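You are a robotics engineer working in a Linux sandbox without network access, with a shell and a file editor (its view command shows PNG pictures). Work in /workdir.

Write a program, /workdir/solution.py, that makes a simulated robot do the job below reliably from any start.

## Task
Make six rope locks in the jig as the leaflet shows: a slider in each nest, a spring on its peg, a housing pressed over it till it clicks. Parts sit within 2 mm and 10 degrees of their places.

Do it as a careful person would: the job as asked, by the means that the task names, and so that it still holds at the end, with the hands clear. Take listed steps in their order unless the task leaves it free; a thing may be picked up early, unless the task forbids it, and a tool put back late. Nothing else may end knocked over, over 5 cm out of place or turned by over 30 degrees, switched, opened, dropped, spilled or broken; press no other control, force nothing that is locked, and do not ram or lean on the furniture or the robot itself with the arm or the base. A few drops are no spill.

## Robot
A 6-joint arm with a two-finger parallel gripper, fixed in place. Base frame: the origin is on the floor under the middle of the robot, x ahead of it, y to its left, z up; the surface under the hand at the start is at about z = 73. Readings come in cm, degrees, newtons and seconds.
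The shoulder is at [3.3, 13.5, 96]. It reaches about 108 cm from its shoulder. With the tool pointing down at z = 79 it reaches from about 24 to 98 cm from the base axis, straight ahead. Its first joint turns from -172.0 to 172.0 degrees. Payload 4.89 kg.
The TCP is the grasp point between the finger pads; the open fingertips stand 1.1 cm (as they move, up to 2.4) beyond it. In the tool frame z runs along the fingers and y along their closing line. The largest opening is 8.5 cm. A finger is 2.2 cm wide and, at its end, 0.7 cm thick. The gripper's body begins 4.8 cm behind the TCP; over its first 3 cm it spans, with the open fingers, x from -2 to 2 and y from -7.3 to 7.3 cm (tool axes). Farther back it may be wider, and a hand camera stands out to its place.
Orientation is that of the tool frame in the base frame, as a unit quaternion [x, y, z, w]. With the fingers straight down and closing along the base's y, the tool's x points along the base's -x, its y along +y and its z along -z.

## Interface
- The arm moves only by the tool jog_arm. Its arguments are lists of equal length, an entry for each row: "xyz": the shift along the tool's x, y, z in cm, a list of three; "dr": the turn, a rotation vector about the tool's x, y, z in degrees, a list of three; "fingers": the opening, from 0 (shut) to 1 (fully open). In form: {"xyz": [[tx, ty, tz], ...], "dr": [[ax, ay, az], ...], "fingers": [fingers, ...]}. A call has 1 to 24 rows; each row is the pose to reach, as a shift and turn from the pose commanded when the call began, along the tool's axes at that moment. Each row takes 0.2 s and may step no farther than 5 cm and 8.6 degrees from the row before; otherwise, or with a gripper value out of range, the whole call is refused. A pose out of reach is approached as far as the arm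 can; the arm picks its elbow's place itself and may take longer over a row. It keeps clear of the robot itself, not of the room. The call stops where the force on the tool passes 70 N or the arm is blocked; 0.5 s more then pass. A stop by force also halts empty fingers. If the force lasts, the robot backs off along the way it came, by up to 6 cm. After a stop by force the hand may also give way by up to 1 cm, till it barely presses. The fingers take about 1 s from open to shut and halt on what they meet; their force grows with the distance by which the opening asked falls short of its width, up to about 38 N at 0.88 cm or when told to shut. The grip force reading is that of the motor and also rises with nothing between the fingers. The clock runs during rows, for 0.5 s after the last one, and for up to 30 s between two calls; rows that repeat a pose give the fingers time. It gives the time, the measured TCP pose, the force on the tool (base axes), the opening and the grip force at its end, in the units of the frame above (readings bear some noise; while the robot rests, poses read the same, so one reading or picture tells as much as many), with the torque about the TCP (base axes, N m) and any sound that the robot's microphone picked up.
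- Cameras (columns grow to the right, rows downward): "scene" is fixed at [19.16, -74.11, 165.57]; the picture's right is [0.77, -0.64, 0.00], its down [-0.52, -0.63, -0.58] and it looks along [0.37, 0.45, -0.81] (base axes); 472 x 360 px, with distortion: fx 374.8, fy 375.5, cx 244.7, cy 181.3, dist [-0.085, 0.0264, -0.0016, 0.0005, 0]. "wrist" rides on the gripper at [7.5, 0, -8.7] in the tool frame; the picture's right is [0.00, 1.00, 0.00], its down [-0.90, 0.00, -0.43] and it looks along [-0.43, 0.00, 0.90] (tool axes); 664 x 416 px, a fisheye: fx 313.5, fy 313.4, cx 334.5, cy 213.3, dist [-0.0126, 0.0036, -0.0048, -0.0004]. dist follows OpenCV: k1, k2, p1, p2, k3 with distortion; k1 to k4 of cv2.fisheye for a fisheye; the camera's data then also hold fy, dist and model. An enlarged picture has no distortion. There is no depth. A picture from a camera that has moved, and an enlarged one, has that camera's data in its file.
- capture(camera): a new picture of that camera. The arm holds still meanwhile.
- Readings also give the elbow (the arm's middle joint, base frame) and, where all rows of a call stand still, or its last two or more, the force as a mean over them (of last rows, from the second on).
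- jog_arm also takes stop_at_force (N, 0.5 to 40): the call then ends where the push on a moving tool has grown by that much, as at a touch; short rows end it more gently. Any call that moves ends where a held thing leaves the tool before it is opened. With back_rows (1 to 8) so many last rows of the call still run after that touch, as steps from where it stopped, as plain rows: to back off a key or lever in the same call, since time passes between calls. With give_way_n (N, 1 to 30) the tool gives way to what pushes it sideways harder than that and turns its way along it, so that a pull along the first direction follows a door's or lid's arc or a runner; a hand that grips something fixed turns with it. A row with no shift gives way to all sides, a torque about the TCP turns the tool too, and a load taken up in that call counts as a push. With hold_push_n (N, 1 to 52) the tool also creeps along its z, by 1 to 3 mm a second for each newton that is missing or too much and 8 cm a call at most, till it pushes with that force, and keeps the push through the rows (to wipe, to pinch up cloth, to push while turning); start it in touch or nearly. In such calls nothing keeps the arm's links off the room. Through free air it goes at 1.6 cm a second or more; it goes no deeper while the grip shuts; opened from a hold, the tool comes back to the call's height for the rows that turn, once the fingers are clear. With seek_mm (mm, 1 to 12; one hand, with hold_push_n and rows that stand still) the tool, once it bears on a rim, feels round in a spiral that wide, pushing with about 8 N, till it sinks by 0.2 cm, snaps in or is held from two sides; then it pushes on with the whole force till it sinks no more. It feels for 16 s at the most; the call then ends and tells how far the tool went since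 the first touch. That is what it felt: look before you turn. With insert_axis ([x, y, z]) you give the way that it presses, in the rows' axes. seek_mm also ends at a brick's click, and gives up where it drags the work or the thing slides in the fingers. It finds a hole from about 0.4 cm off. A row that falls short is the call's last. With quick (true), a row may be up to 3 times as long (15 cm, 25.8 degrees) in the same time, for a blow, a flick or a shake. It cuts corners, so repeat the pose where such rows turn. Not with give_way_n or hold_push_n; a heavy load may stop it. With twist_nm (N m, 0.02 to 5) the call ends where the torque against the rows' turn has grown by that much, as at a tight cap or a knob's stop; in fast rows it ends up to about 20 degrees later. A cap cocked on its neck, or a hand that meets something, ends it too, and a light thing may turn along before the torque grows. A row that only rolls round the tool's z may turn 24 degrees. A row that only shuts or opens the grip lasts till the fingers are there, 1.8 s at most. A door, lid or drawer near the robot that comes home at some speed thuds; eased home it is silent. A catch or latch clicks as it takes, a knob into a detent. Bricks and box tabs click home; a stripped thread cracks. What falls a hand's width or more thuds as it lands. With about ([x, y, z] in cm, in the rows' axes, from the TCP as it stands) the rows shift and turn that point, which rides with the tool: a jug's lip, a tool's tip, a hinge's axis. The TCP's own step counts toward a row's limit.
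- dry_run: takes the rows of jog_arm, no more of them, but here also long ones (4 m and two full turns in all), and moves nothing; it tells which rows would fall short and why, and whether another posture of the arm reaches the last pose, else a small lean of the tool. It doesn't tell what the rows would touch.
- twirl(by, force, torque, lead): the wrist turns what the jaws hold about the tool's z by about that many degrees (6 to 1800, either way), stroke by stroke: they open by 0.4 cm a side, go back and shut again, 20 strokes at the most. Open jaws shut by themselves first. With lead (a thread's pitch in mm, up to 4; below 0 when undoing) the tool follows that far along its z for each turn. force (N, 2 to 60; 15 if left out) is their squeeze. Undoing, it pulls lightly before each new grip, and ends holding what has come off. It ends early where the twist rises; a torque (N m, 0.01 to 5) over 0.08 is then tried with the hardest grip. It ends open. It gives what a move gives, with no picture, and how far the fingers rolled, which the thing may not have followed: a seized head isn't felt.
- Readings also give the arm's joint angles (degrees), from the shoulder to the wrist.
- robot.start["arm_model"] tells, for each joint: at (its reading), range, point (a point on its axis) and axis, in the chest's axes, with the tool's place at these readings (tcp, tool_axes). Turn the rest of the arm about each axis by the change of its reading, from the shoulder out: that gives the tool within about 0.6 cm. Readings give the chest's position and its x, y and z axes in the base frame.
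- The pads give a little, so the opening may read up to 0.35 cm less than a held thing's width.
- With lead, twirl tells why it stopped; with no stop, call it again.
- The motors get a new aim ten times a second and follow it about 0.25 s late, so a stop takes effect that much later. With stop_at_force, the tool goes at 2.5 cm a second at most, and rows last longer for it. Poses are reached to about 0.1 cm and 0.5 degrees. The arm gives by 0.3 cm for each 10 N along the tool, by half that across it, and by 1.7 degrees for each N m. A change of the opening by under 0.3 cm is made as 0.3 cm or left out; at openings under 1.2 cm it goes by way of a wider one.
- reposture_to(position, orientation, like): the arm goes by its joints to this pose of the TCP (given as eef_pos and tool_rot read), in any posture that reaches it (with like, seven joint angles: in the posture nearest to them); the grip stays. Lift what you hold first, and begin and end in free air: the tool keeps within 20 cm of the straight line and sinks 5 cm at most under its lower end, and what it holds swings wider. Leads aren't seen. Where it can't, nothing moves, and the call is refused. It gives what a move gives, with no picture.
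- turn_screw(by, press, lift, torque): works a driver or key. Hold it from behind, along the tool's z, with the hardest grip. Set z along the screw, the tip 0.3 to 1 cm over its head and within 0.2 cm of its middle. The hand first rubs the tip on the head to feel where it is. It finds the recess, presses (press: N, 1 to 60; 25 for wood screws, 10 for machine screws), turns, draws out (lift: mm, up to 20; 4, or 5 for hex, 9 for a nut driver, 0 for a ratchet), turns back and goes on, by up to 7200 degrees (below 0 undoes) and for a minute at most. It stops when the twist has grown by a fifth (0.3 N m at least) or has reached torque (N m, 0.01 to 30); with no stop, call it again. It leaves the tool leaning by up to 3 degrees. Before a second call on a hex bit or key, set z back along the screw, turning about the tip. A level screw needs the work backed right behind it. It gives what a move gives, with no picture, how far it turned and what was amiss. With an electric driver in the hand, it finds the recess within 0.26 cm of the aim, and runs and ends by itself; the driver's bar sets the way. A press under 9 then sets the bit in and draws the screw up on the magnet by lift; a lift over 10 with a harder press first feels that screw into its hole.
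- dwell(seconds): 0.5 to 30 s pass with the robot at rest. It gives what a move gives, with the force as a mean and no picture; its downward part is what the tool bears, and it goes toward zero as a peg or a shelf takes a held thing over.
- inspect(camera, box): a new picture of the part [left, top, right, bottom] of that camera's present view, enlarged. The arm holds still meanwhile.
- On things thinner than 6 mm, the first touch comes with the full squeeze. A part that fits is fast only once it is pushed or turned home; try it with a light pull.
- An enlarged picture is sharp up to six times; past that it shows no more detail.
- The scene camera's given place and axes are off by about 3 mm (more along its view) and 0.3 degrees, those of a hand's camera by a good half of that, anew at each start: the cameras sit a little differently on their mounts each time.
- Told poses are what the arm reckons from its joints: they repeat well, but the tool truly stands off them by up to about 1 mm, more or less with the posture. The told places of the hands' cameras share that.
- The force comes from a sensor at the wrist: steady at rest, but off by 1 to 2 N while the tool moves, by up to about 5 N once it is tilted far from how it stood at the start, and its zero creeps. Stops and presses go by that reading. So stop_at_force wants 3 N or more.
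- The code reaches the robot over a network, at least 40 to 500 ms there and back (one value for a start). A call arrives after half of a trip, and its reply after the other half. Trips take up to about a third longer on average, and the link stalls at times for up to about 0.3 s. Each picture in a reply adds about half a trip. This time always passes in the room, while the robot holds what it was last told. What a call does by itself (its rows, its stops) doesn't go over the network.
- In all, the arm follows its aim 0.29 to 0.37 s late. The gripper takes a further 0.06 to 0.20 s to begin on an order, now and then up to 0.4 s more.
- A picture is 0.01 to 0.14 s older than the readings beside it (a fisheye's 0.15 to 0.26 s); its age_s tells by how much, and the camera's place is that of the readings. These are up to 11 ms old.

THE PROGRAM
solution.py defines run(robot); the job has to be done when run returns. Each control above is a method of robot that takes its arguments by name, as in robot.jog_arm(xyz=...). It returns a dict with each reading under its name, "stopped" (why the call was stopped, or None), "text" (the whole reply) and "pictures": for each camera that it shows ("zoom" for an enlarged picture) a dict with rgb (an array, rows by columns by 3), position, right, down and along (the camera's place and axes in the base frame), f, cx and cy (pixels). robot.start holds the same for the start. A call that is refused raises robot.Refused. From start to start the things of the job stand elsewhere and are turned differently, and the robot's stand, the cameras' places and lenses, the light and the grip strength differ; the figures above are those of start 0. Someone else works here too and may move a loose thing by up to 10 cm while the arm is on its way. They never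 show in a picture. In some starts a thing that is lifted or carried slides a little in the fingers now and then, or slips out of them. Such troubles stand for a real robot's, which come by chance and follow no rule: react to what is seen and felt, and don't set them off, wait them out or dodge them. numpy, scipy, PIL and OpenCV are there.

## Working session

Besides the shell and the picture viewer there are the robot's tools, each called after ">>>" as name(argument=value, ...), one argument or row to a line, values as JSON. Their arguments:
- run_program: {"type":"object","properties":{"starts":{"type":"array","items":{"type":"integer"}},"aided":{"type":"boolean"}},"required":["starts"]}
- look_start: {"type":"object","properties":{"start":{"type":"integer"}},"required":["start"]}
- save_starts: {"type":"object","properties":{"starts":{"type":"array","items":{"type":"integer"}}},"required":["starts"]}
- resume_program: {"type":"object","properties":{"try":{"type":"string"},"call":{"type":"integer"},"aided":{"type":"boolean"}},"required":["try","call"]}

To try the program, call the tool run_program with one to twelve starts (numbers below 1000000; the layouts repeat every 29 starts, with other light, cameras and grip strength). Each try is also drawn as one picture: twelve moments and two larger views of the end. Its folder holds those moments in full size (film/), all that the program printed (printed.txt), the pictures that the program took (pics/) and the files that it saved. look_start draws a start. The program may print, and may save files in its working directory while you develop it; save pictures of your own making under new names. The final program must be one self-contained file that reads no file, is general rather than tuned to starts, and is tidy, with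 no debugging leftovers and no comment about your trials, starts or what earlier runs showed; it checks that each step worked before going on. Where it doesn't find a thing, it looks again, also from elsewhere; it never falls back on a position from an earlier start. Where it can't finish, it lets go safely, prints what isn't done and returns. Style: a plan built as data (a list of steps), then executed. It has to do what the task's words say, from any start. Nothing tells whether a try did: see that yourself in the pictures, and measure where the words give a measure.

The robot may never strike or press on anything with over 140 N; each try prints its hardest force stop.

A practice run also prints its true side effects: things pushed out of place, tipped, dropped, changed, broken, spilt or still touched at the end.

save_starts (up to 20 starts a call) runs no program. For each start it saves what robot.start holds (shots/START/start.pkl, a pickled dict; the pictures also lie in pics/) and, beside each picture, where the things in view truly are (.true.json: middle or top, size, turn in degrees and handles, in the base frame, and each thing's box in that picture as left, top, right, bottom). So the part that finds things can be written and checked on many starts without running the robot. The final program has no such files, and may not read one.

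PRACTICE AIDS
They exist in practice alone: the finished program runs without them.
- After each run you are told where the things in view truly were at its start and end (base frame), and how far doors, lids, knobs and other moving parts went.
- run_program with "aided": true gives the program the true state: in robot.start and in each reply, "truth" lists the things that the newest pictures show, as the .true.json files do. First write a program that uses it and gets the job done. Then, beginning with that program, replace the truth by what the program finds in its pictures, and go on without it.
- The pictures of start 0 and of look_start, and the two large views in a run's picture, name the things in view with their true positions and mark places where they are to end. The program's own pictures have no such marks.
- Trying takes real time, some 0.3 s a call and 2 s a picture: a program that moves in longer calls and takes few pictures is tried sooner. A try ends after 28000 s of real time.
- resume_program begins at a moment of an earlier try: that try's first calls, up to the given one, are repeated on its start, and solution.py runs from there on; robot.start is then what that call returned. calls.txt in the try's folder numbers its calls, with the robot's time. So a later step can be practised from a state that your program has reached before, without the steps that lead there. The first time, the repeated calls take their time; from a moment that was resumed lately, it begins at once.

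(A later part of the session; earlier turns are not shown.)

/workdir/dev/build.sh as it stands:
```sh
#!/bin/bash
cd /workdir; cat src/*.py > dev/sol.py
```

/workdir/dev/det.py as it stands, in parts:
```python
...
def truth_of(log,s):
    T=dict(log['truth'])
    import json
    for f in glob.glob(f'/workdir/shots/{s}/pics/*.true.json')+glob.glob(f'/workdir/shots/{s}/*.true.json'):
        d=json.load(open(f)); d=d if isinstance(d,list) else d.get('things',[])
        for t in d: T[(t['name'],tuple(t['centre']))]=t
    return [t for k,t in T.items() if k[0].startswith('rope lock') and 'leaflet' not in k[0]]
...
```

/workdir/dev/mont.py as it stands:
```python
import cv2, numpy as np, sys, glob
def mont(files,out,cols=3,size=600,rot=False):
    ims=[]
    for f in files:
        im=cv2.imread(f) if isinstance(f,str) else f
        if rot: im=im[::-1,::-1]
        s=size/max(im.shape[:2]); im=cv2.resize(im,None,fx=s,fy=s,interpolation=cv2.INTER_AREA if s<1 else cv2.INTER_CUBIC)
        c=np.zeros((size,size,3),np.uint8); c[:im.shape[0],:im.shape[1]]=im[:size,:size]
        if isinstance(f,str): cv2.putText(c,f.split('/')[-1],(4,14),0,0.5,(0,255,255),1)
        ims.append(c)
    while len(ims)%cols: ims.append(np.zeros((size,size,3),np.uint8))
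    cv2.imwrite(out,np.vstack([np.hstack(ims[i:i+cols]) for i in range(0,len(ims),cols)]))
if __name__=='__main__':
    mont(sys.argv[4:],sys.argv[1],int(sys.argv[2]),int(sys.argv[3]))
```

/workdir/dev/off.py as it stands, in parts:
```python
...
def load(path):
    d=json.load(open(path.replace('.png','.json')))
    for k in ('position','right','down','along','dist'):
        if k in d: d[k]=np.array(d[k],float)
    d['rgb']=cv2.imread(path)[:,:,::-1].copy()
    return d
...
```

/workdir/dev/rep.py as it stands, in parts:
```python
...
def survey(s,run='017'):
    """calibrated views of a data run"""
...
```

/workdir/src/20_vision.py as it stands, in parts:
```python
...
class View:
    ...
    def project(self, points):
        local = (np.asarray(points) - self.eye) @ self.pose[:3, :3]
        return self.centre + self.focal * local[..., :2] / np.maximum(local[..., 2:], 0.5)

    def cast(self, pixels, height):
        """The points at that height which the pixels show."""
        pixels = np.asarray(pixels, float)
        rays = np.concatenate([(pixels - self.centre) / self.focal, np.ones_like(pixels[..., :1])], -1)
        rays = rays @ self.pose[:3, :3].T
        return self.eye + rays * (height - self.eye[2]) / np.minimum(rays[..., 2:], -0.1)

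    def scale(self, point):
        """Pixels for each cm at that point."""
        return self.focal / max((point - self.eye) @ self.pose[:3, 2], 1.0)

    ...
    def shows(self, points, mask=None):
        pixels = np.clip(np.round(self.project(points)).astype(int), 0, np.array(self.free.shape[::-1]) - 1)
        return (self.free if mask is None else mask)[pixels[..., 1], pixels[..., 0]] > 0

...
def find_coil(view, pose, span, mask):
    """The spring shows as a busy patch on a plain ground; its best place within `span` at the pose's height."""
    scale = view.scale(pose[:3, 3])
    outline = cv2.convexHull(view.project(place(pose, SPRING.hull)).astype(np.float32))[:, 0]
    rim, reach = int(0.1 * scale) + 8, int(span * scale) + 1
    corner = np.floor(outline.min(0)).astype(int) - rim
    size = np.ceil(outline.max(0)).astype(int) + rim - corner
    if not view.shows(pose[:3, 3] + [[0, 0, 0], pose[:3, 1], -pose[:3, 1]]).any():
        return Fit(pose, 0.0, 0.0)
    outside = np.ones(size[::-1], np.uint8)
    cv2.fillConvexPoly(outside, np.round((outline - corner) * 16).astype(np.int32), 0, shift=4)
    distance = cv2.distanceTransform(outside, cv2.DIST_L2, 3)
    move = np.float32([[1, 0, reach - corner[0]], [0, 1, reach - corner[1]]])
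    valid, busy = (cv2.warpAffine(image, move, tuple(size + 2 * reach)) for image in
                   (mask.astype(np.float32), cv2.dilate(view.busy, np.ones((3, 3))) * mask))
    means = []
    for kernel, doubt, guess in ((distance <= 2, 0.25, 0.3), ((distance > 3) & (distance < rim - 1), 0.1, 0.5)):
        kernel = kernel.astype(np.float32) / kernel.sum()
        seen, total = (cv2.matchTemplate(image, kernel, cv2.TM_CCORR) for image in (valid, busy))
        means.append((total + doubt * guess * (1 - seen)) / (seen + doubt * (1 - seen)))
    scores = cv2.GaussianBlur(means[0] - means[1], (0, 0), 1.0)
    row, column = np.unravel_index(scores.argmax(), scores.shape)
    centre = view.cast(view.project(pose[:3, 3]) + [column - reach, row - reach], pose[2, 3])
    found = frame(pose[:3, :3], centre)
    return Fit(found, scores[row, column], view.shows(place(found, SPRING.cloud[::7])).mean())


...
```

View /workdir/start0/pics/000_scene.png

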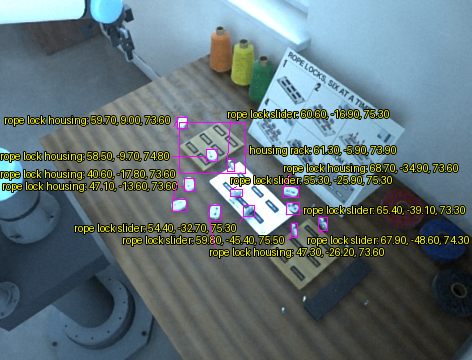

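```bash
cd /workdir; python3 - <<'E'
p='src/20_vision.py'; s=open(p).read()
s=s.replace("""(mask.astype(np.float32), cv2.dilate(view.busy, np.ones((3, 3))) * mask))""","""(np.float32(mask), np.float32(cv2.dilate(view.busy, np.ones((3, 3))) * mask)))""")
s=s.replace("kernel = kernel.astype(np.float32) / kernel.sum()","kernel = np.float32(kernel / kernel.sum())")
open(p,'w').write(s)
E
bash dev/build.sh; (OMP_NUM_THREADS=1 python3 dev/det.py 0 1 2 3 4 > /tmp/a.txt 2>&1 & OMP_NUM_THREADS=1 python3 dev/det.py 5 6 7 8 9 > /tmp/b.txt 2>&1; wait); cat /tmp/a.txt /tmp/b.txt
```

```text
leaflet 0.47 0.73 [ 0.3 16.4 -0. ]
housing rack 0.96 0.51 [-23.1   3.3  -0. ]
slider rack 0.92 0.53 [22.4 -0.  -0. ]
peg bar 0.8 0.62 [35. -0. -0.]
0 [6, 14, 7] 18 2s 58s min [0.75, 0.55, 0.69]
   BAD slider [-3.1 -2.7  2.3] tilt 0 e=1.38 [ 0.  -0.1 -1.4] tilt 1 sc 0.77
   BAD housing [-19.3   0.5   1.8] tilt 90 e=0.16 [ 0.1  0.  -0.1] tilt 82 sc 0.91
   extra slider [-3.1 -2.7  0.9] 0.77
   extra housing [-5.9  2.2  1.6] 0.69
   extra spring [ 8.9 -3.9  2.1] 0.70
   extra spring [-5.8 -4.1  1.3] 0.62
   extra spring [-11.   -6.5   0.3] 0.57
   extra spring [-7.8 -4.   1.3] 0.60
   extra spring [-1.   1.6  1.3] 0.55
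   extra spring [1.5 1.6 1.3] 0.58
   extra spring [-28.5  -5.6   0.3] 0.56
   extra spring [-36.8  -0.6   0.3] 0.56
leaflet 0.52 0.74 [ 0.9 18.3  0. ]
housing rack 0.95 0.47 [-22.6   0.    0. ]
slider rack 0.91 0.5 [22.6  0.4 -0. ]
peg bar 0.82 0.53 [34.7 -0.6 -0. ]
1 [7, 28, 6] 16 2s 98s min [0.68, 0.55, 0.78]
   BAD slider [-3.7  0.2  2.4] tilt 0 e=1.66 [ 0.2 -0.  -1.6] tilt 171 sc 0.77
   BAD slider [27.5 -2.7  2.6] tilt 0 e=0.36 [ 0.2  0.1 -0.3] tilt 0 sc 0.89
   extra housing [-25.2  13.4   0.5] 0.91
   extra spring [-18.6  18.2   0.3] 0.55
   extra spring [-16.1  18.2   0.3] 0.55
   extra slider [-3.7  0.4  0.8] 0.77
   extra spring [-3.9  2.6  1.3] 0.64
   extra spring [-6.6  1.6  1.3] 0.59
   extra spring [-1.   1.7  1.3] 0.59
   extra spring [-11.9  18.    0.3] 0.60
   extra spring [-9.4 18.   0.3] 0.61
   extra spring [4.9 1.7 2.1] 0.56
   extra spring [20.6  1.8  1.3] 0.61
   extra spring [18.8  2.1  1.3] 0.55
   extra spring [6.6 1.7 1.3] 0.61
   extra spring [19.9 -3.8  1.3] 0.56
   extra spring [31.8  1.6  0.3] 0.56
   extra slider [32.1 -4.2  1.2] 0.68
   extra spring [ 9.  -3.9  2.1] 0.62
   extra spring [ 7.2 -4.1  1.3] 0.69
   extra housing [ -5.  -23.6   0.7] 0.97
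   extra spring [-11.   -6.6   0.3] 0.56
   extra spring [-4. -4.  2.] 0.57
   extra spring [-5.8 -4.1  1.3] 0.61
   extra spring [-7.4 -4.1  1.3] 0.59
   extra spring [1.5 1.5 1.3] 0.60
   extra spring [-30.6   3.1   0.3] 0.61
   extra spring [-26.8  -1.2   1.3] 0.56
leaflet 0.5 0.8 [ 2.  13.6  0. ]
housing rack 0.96 0.55 [-22.5   0.   -0. ]
slider rack 0.88 0.62 [21.7 -1.1 -0. ]
peg bar 0.83 0.63 [35.1  0.   0. ]
2 [6, 28, 6] 18 2s 91s min [0.73, 0.55, 0.86]
   BAD slider [13.5  0.1  0.6] tilt 75 e=0.29 [-0.1 -0.1 -0.3] tilt 90 sc 0.73
   BAD housing [-6.6 -0.5  1.6] tilt 90 e=0.39 [ 0.  -0.  -0.4] tilt 85 sc 0.86
   extra spring [-7.6  1.8  1.3] 0.55
   extra spring [-4.7  1.7  1.3] 0.57
   extra spring [-1.   1.7  1.3] 0.59
   extra spring [-3.9  2.6  2. ] 0.66
   extra spring [2.6 2.5 1.3] 0.64
   extra spring [5.6 1.8 1.3] 0.65
   extra spring [8.2 1.8 1.3] 0.58
   extra spring [9.  2.8 2.1] 0.59
   extra spring [ 9.1 -3.8  2.1] 0.65
   extra spring [ 7.4 -4.1  1.3] 0.73
   extra spring [-10.8  -6.6   0.3] 0.57
   extra spring [-4.2 -6.5  0.3] 0.55
   extra spring [-4.  -4.1  2. ] 0.56
   extra spring [-5.7 -4.2  1.3] 0.63
   extra spring [-8.6 -6.6  0.3] 0.59
   extra spring [-7.5 -4.1  1.3] 0.67
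   extra spring [-4.1 -2.5  2.8] 0.62
   extra spring [ 5.3 -4.1  1.3] 0.60
   extra spring [1.  1.4 1.3] 0.62
   extra spring [-26.8  -1.2   1.3] 0.56
   extra spring [-24.1  -1.2   1.3] 0.59
   extra spring [ 35.8 -43.8   0.3] 0.56
leaflet 0.57 0.63 [-0.  17.5 -0. ]
housing rack 0.95 0.49 [-22.5   0.   -0. ]
slider rack 0.87 0.55 [23.7 -0.8 -0. ]
peg bar 0.74 0.59 [35. -0.  0.]
3 [6, 22, 6] 18 2s 67s min [0.73, 0.56, 0.8]
   BAD housing [-16.2 -23.4   0.6] tilt 90 e=0.28 [ 0.  -0.   0.3] tilt 81 sc 0.87
   BAD housing [ 6.4 -9.5  0.6] tilt 90 e=0.34 [-0.1 -0.1  0.3] tilt 89 sc 0.80
   BAD housing [ 2.4 12.5  0.6] tilt 90 e=0.38 [-0.1 -0.1  0.4] tilt 92 sc 0.89
   BAD housing [-31.3 -12.2   0.6] tilt 90 e=0.31 [-0.1 -0.   0.3] tilt 89 sc 0.80
   BAD housing [2.8 6.5 1.3] tilt 110 e=0.33 [-0.1  0.   0.3] tilt 110 sc 0.93
   extra spring [-7.4  1.8  1.3] 0.58
   extra spring [-4.8  1.8  1.3] 0.56
   extra spring [-4.   2.5  2.8] 0.60
   extra spring [ 8.9 -3.9  2. ] 0.64
   extra spring [ 7.3 -4.1  1.3] 0.73
   extra spring [-9.5 -1.2  2.1] 0.59
   extra spring [-10.8  -1.9   1.3] 0.75
   extra spring [-4.  -4.   2.1] 0.60
   extra spring [-7.5 -4.1  1.3] 0.62
   extra spring [-5.6 -4.2  1.3] 0.64
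   extra spring [ 5.4 -4.1  1.3] 0.58
   extra spring [-0.9  1.5  1.3] 0.56
   extra spring [1.6 1.6 1.3] 0.64
   extra spring [ 21.3 -48.3   0.3] 0.57
   extra spring [ 28.2 -41.9   0.3] 0.57
leaflet 0.51 0.75 [-1.7 16.8 -0. ]
housing rack 0.96 0.55 [-22.5  -0.   -0. ]
slider rack 0.88 0.57 [22.5  0.  -0. ]
peg bar 0.8 0.63 [35.  0.  0.]
4 [6, 13, 6] 16 2s 57s min [0.79, 0.57, 0.81]
   BAD housing [-2.9  0.3  1.6] tilt 90 e=0.21 [ 0.1 -0.  -0.2] tilt 99 sc 0.92
   BAD housing [3.5 0.1 1.6] tilt 90 e=0.89 [ 0.1 -0.3 -0.8] tilt 105 sc 0.81
   extra housing [-35.8  12.4   0.5] 0.88
   extra housing [-2.5 11.9  0.6] 0.89
   extra spring [-4.   2.6  2.8] 0.57
   extra spring [ 8.9 -3.8  2.1] 0.62
   extra spring [-4.1 -3.9  2. ] 0.59
   extra spring [-7.3 -4.   1.3] 0.63
   extra spring [-4.9 -4.1  1.3] 0.63
   extra spring [-7.2  1.6  1.3] 0.60
   extra spring [0.5 1.5 1.3] 0.59
leaflet 0.49 0.65 [-2.9 17.3 -0. ]
housing rack 0.98 0.6 [-22.5  -0.   -0. ]
slider rack 0.95 0.62 [22.5  0.  -0. ]
peg bar 0.84 0.59 [35.  0.  0.]
5 [7, 21, 8] 18 2s 81s min [0.69, 0.56, 0.69]
   extra spring [-9.4 -2.5  1.3] 0.60
   extra housing [-5.8  2.2  1.3] 0.69
   extra spring [-6.4 -0.7  1.3] 0.61
   extra spring [-1.   1.7  1.3] 0.58
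   extra housing [6.5 2.5 1. ] 0.71
   extra spring [20.3  1.1  1.3] 0.57
   extra slider [32.3 -6.3  1.3] 0.69
   extra spring [ 9.1 -3.8  2.1] 0.63
   extra spring [ 7.4 -4.2  1.3] 0.62
   extra spring [-10.8  -6.6   0.3] 0.58
   extra spring [-3.9 -4.   2. ] 0.59
   extra spring [-7.3 -4.2  1.3] 0.63
   extra spring [-5.4 -4.2  1.3] 0.66
   extra spring [1.6 1.5 1.3] 0.58
   extra spring [ 5.4 -4.1  1.3] 0.58
   extra spring [-31.8  -5.4   0.3] 0.56
   extra spring [-26.8  -1.3   1.3] 0.58
   extra spring [-24.   -1.3   1.3] 0.59
leaflet 0.45 0.51 [ 1.4 18.3 -0. ]
housing rack 0.84 0.42 [-22.5  -0.   -0. ]
slider rack 0.87 0.5 [24.  -0.7 -0. ]
peg bar 0.84 0.6 [35.   1.6  0. ]
6 [6, 20, 7] 18 2s 79s min [0.69, 0.55, 0.75]
   BAD slider [0.3 1.  2.2] tilt 0 e=0.95 [ 0.3 -0.3 -0.9] tilt 10 sc 0.69
   BAD housing [-8.6 12.9  0.5] tilt 90 e=0.51 [-0.1  0.1  0.5] tilt 91 sc 0.87
   extra housing [-6.3  2.4  1.3] 0.75
   extra spring [-12.1  18.1   0.3] 0.59
   extra spring [-9.5 18.   0.3] 0.59
   extra spring [-4.   2.3  2.1] 0.61
   extra spring [-7.  18.   0.3] 0.55
   extra spring [5.5 1.8 1.3] 0.61
   extra spring [ 9.  -3.9  2. ] 0.65
   extra spring [ 7.3 -4.1  1.3] 0.72
   extra spring [-4.  -4.   2.1] 0.62
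   extra spring [-5.7 -4.2  1.3] 0.64
   extra spring [-7.4 -4.1  1.3] 0.66
   extra spring [ 5.3 -4.1  1.3] 0.58
   extra spring [-26.8  -1.2   1.3] 0.55
   extra spring [ 21.4 -48.6   0.3] 0.55
   extra spring [ 28.1 -43.9   0.3] 0.56
leaflet 0.49 0.49 [ 2.4 17.7 -0. ]
housing rack 0.94 0.45 [-22.5   0.   -0. ]
slider rack 0.9 0.55 [22.5 -0.1 -0. ]
peg bar 0.73 0.49 [35.3 -1.3 -0. ]
7 [6, 18, 6] 18 2s 61s min [0.75, 0.55, 0.78]
   BAD slider [ 7.8 -0.5  2.3] tilt 0 e=0.60 [ 0.2 -0.2 -0.5] tilt 2 sc 0.75
   extra spring [-7.4  1.8  1.3] 0.59
   extra spring [-4.9  1.8  1.3] 0.56
   extra spring [-11.8  16.8   0.3] 0.55
   extra spring [5.6 1.8 1.3] 0.57
   extra spring [ 7.1 -4.1  1.3] 0.62
   extra spring [ 8.9 -3.9  2. ] 0.68
   extra spring [-10.8  -6.5   0.3] 0.55
   extra spring [-4.1 -4.   2. ] 0.59
   extra spring [-5.8 -4.1  1.3] 0.60
   extra spring [-7.4 -4.1  1.3] 0.61
   extra spring [-0.9  1.5  1.3] 0.58
   extra spring [1.5 1.5 1.3] 0.60
leaflet 0.48 0.54 [-2.5 18.4 -0. ]
housing rack 0.93 0.5 [-21.7  -0.5  -0. ]
slider rack 0.89 0.45 [22.5  0.1 -0. ]
peg bar 0.71 0.46 [35.1  0.1  0. ]
8 [6, 13, 6] 18 2s 61s min [0.82, 0.57, 0.7]
   BAD slider [10.4 -1.8  2.3] tilt 0 e=1.07 [-0.  -0.  -1.1] tilt 166 sc 0.82
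   BAD housing [-22.   -9.4   1.4] tilt 134 e=0.95 [ 0.3 -0.1 -0.9] tilt 113 sc 0.70
   BAD housing [-1.9 -0.4  1.6] tilt 90 e=0.25 [ 0.1 -0.1 -0.2] tilt 98 sc 0.91
   extra spring [-7.3  1.8  1.3] 0.57
   extra spring [-4.8  1.8  1.3] 0.60
   extra slider [10.4 -1.8  1.2] 0.82
   extra spring [ 7.1 -3.9  1.3] 0.60
   extra spring [ 9.  -3.7  2.1] 0.58
   extra spring [-3.9 -3.9  2.1] 0.61
   extra spring [-7.2 -4.   1.3] 0.60
   extra spring [-5.5 -4.1  1.3] 0.61
leaflet 0.57 0.55 [-0.2 16.6  0. ]
housing rack 0.95 0.48 [-22.5  -0.1  -0. ]
slider rack 0.88 0.5 [22.5 -0.1 -0. ]
peg bar 0.82 0.64 [35. -0.  0.]
9 [7, 25, 8] 18 2s 86s min [0.7, 0.56, 0.71]
   extra spring [-20.   15.6   0.3] 0.56
   extra housing [-6.3  2.2  1.4] 0.71
   extra housing [0.4 2.1 1.4] 0.71
   extra spring [-12.6  15.8   0.3] 0.57
   extra spring [5.5 1.7 1.3] 0.64
   extra spring [4.6 4.5 1.3] 0.59
   extra spring [20.3  1.1  1.3] 0.60
   extra spring [7.6 1.7 1.3] 0.58
   extra spring [26.5  1.   1.3] 0.57
   extra spring [24.9 -4.7  1.3] 0.57
   extra slider [32.3 -6.5  1.2] 0.70
   extra spring [ 9.  -3.9  2. ] 0.64
   extra spring [ 7.4 -4.2  1.3] 0.71
   extra spring [-10.8  -6.6   0.3] 0.58
   extra spring [-7.6 -4.2  1.3] 0.65
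   extra spring [-3.9 -4.   2. ] 0.59
   extra spring [-5.3 -4.3  1.3] 0.72
   extra spring [ 5.2 -4.2  1.3] 0.65
   extra spring [-4.   1.4  2.1] 0.69
   extra spring [ 21.1 -48.2   0.3] 0.58
   extra spring [ 27.9 -42.6   0.3] 0.57
```

```bash
cd /workdir; cat dev/mont.py; python3 - <<'E'
import pickle,sys
sys.path.insert(0,'dev')
from mont import mont
ims=pickle.load(open('/tmp/det1.pkl','rb')); print(len(ims),ims[0].shape)
mont([ims[1],ims[2],ims[3],ims[7]],'/tmp/m.png',2,700)
E
```

```text
import cv2, numpy as np, sys, glob
def mont(files,out,cols=3,size=600,rot=False):
    ims=[]
    for f in files:
        im=cv2.imread(f) if isinstance(f,str) else f
        if rot: im=im[::-1,::-1]
        s=size/max(im.shape[:2]); im=cv2.resize(im,None,fx=s,fy=s,interpolation=cv2.INTER_AREA if s<1 else cv2.INTER_CUBIC)
        c=np.zeros((size,size,3),np.uint8); c[:im.shape[0],:im.shape[1]]=im[:size,:size]
        if isinstance(f,str): cv2.putText(c,f.split('/')[-1],(4,14),0,0.5,(0,255,255),1)
        ims.append(c)
    while len(ims)%cols: ims.append(np.zeros((size,size,3),np.uint8))
    cv2.imwrite(out,np.vstack([np.hstack(ims[i:i+cols]) for i in range(0,len(ims),cols)]))
if __name__=='__main__':
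    mont(sys.argv[4:],sys.argv[1],int(sys.argv[2]),int(sys.argv[3]))
12 (664, 664, 3)
```

View /tmp/m.png

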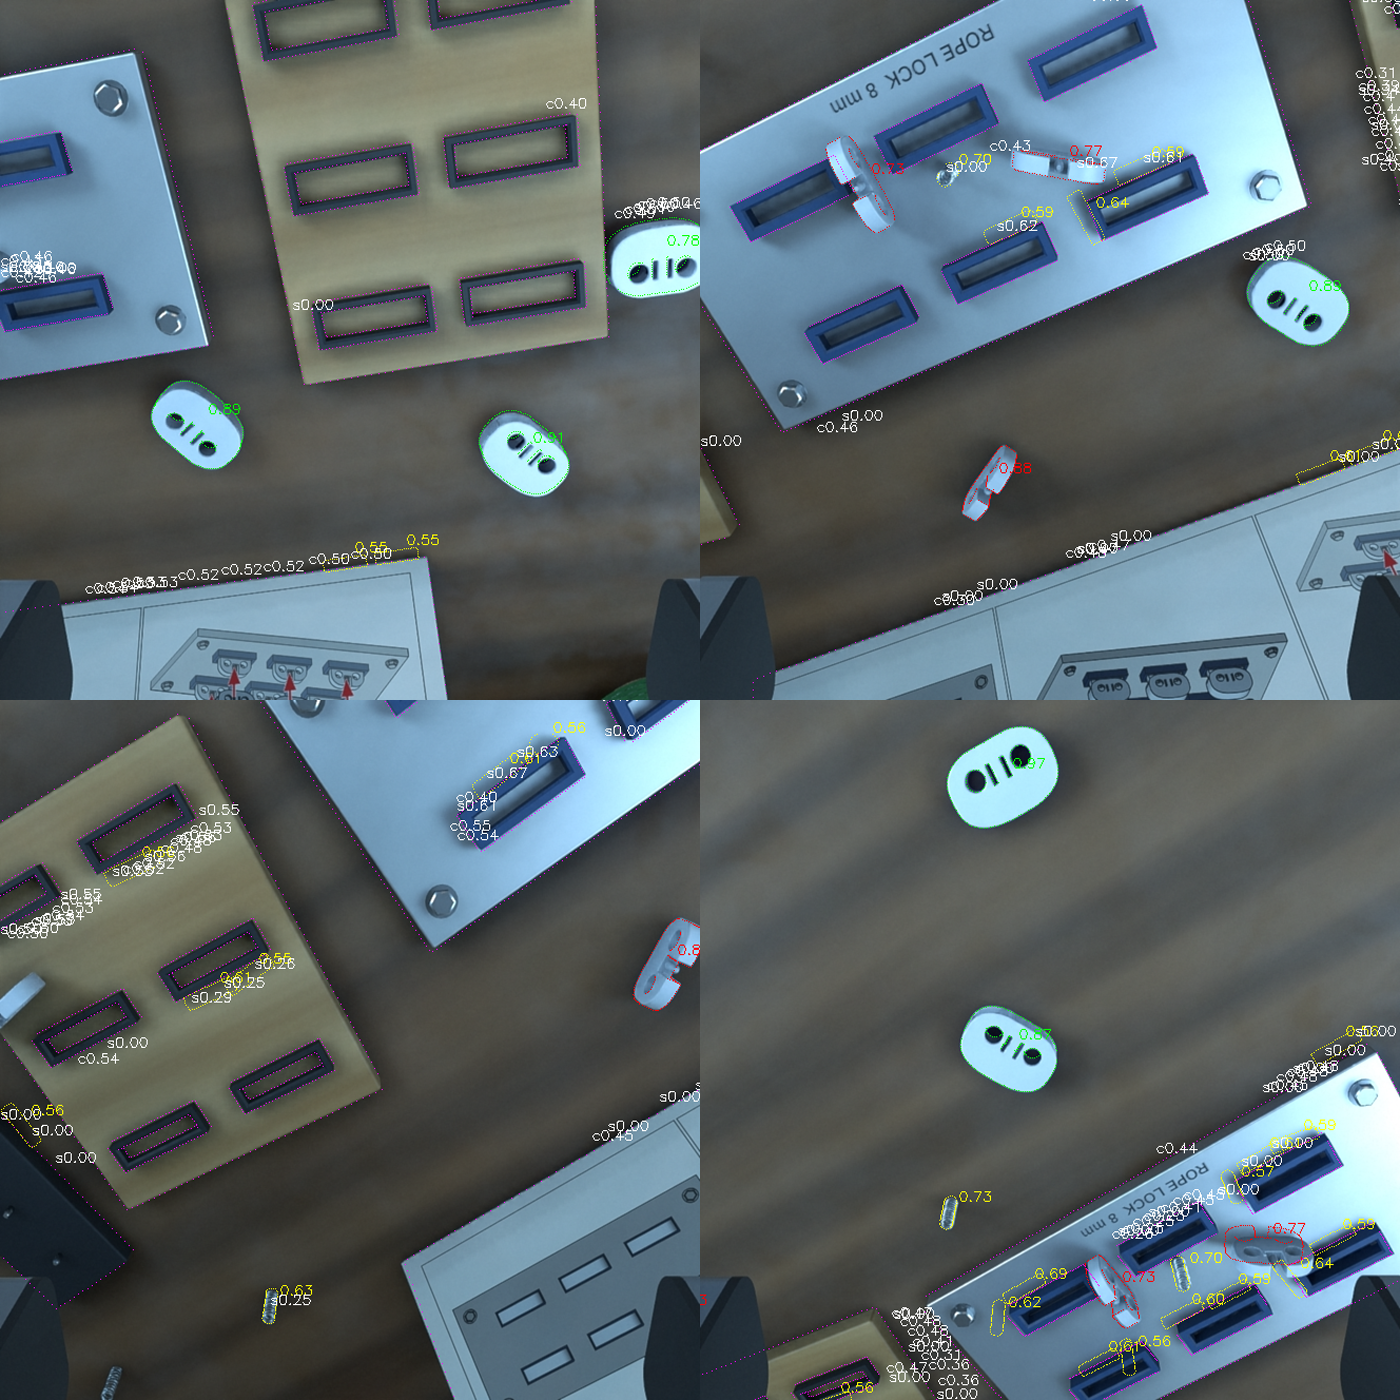

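```bash
cd /workdir; cat > /tmp/sp.py <<'E'
import sys; sys.path.insert(0,'/workdir/dev')
from det import *
crops=[]
for s in range(10):
    log,jig,V=survey(s); T=[t for t in truth_of(log,s) if 'spring' in t['name']]
    row=[]
    for t in T:
        for v in V[6:]:
            c=np.array(t['centre'])
            if v.shows(c+np.array([[1,0,0],[-1,0,0],[0,1,0],[0,-1,0]])*1.5).all():
                x,y=v.project(c); row.append(cv2.resize(cv2.getRectSubPix(np.ascontiguousarray(v.rgb[:,:,::-1]),(64,64),(float(x),float(y))),None,fx=2,fy=2,interpolation=cv2.INTER_CUBIC))
    print(s,len(T),len(row),set(t['tilt'] for t in T))
    row=(row+[np.zeros((128,128,3),np.uint8)]*12)[:12]; crops.append(np.hstack(row))
cv2.imwrite('/tmp/m.png',np.vstack(crops))
E
python3 /tmp/sp.py
```

```text
0 6 14 {0}
1 6 11 {0}
2 6 11 {0}
3 6 13 {0}
4 6 9 {0}
5 6 10 {0}
6 6 11 {0}
7 6 9 {0}
8 6 9 {0}
9 6 13 {0}
```

View /tmp/m.png

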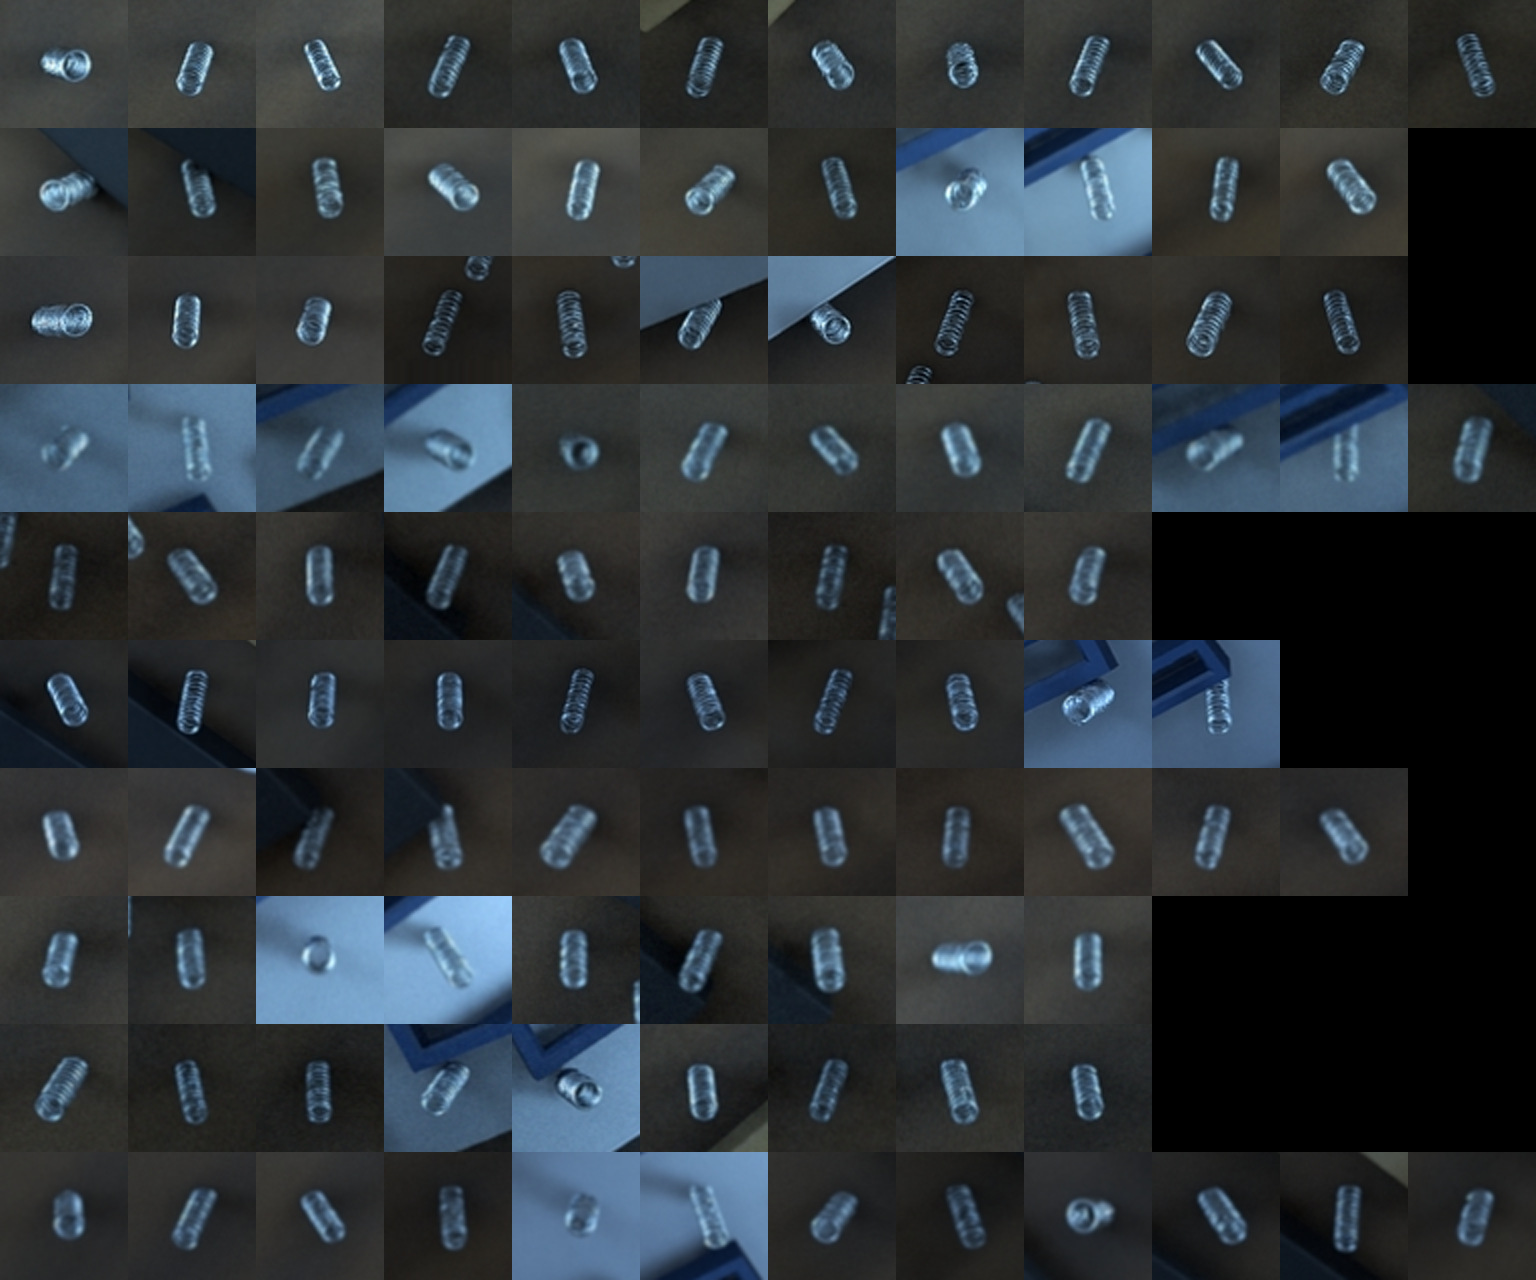

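```bash
cd /workdir; cat > /tmp/sp.py <<'E'
import sys; sys.path.insert(0,'/workdir/dev')
from det import *
def glint(v):
    sc=v.scale(v.cast(np.array(v.free.shape)/2,74))
    shade=np.log(v.image+20); n=int(0.95*sc)|1
    th=cv2.morphologyEx(shade,cv2.MORPH_TOPHAT,cv2.getStructuringElement(cv2.MORPH_ELLIPSE,(n,n))).max(2)
    fl=np.median(th)
    return np.clip((th-1.5*fl)/max(0.05,2*fl),0,1),fl
ims=[]
for s,i in ((3,8),(9,8),(7,8),(1,13),(3,13),(2,8)):
    log,jig,V=survey(s); v=V[i]; g,fl=glint(v); print(fl)
    ims+= [np.ascontiguousarray(v.rgb[:,:,::-1]),np.uint8(np.dstack([v.busy*0,g,v.busy])*255)]
mont(ims,'/tmp/m.png',4,440)
E
python3 /tmp/sp.py
```

```text
0.022611618
0.009919167
0.018726707
0.009194851
0.019770503
0.012794018
```

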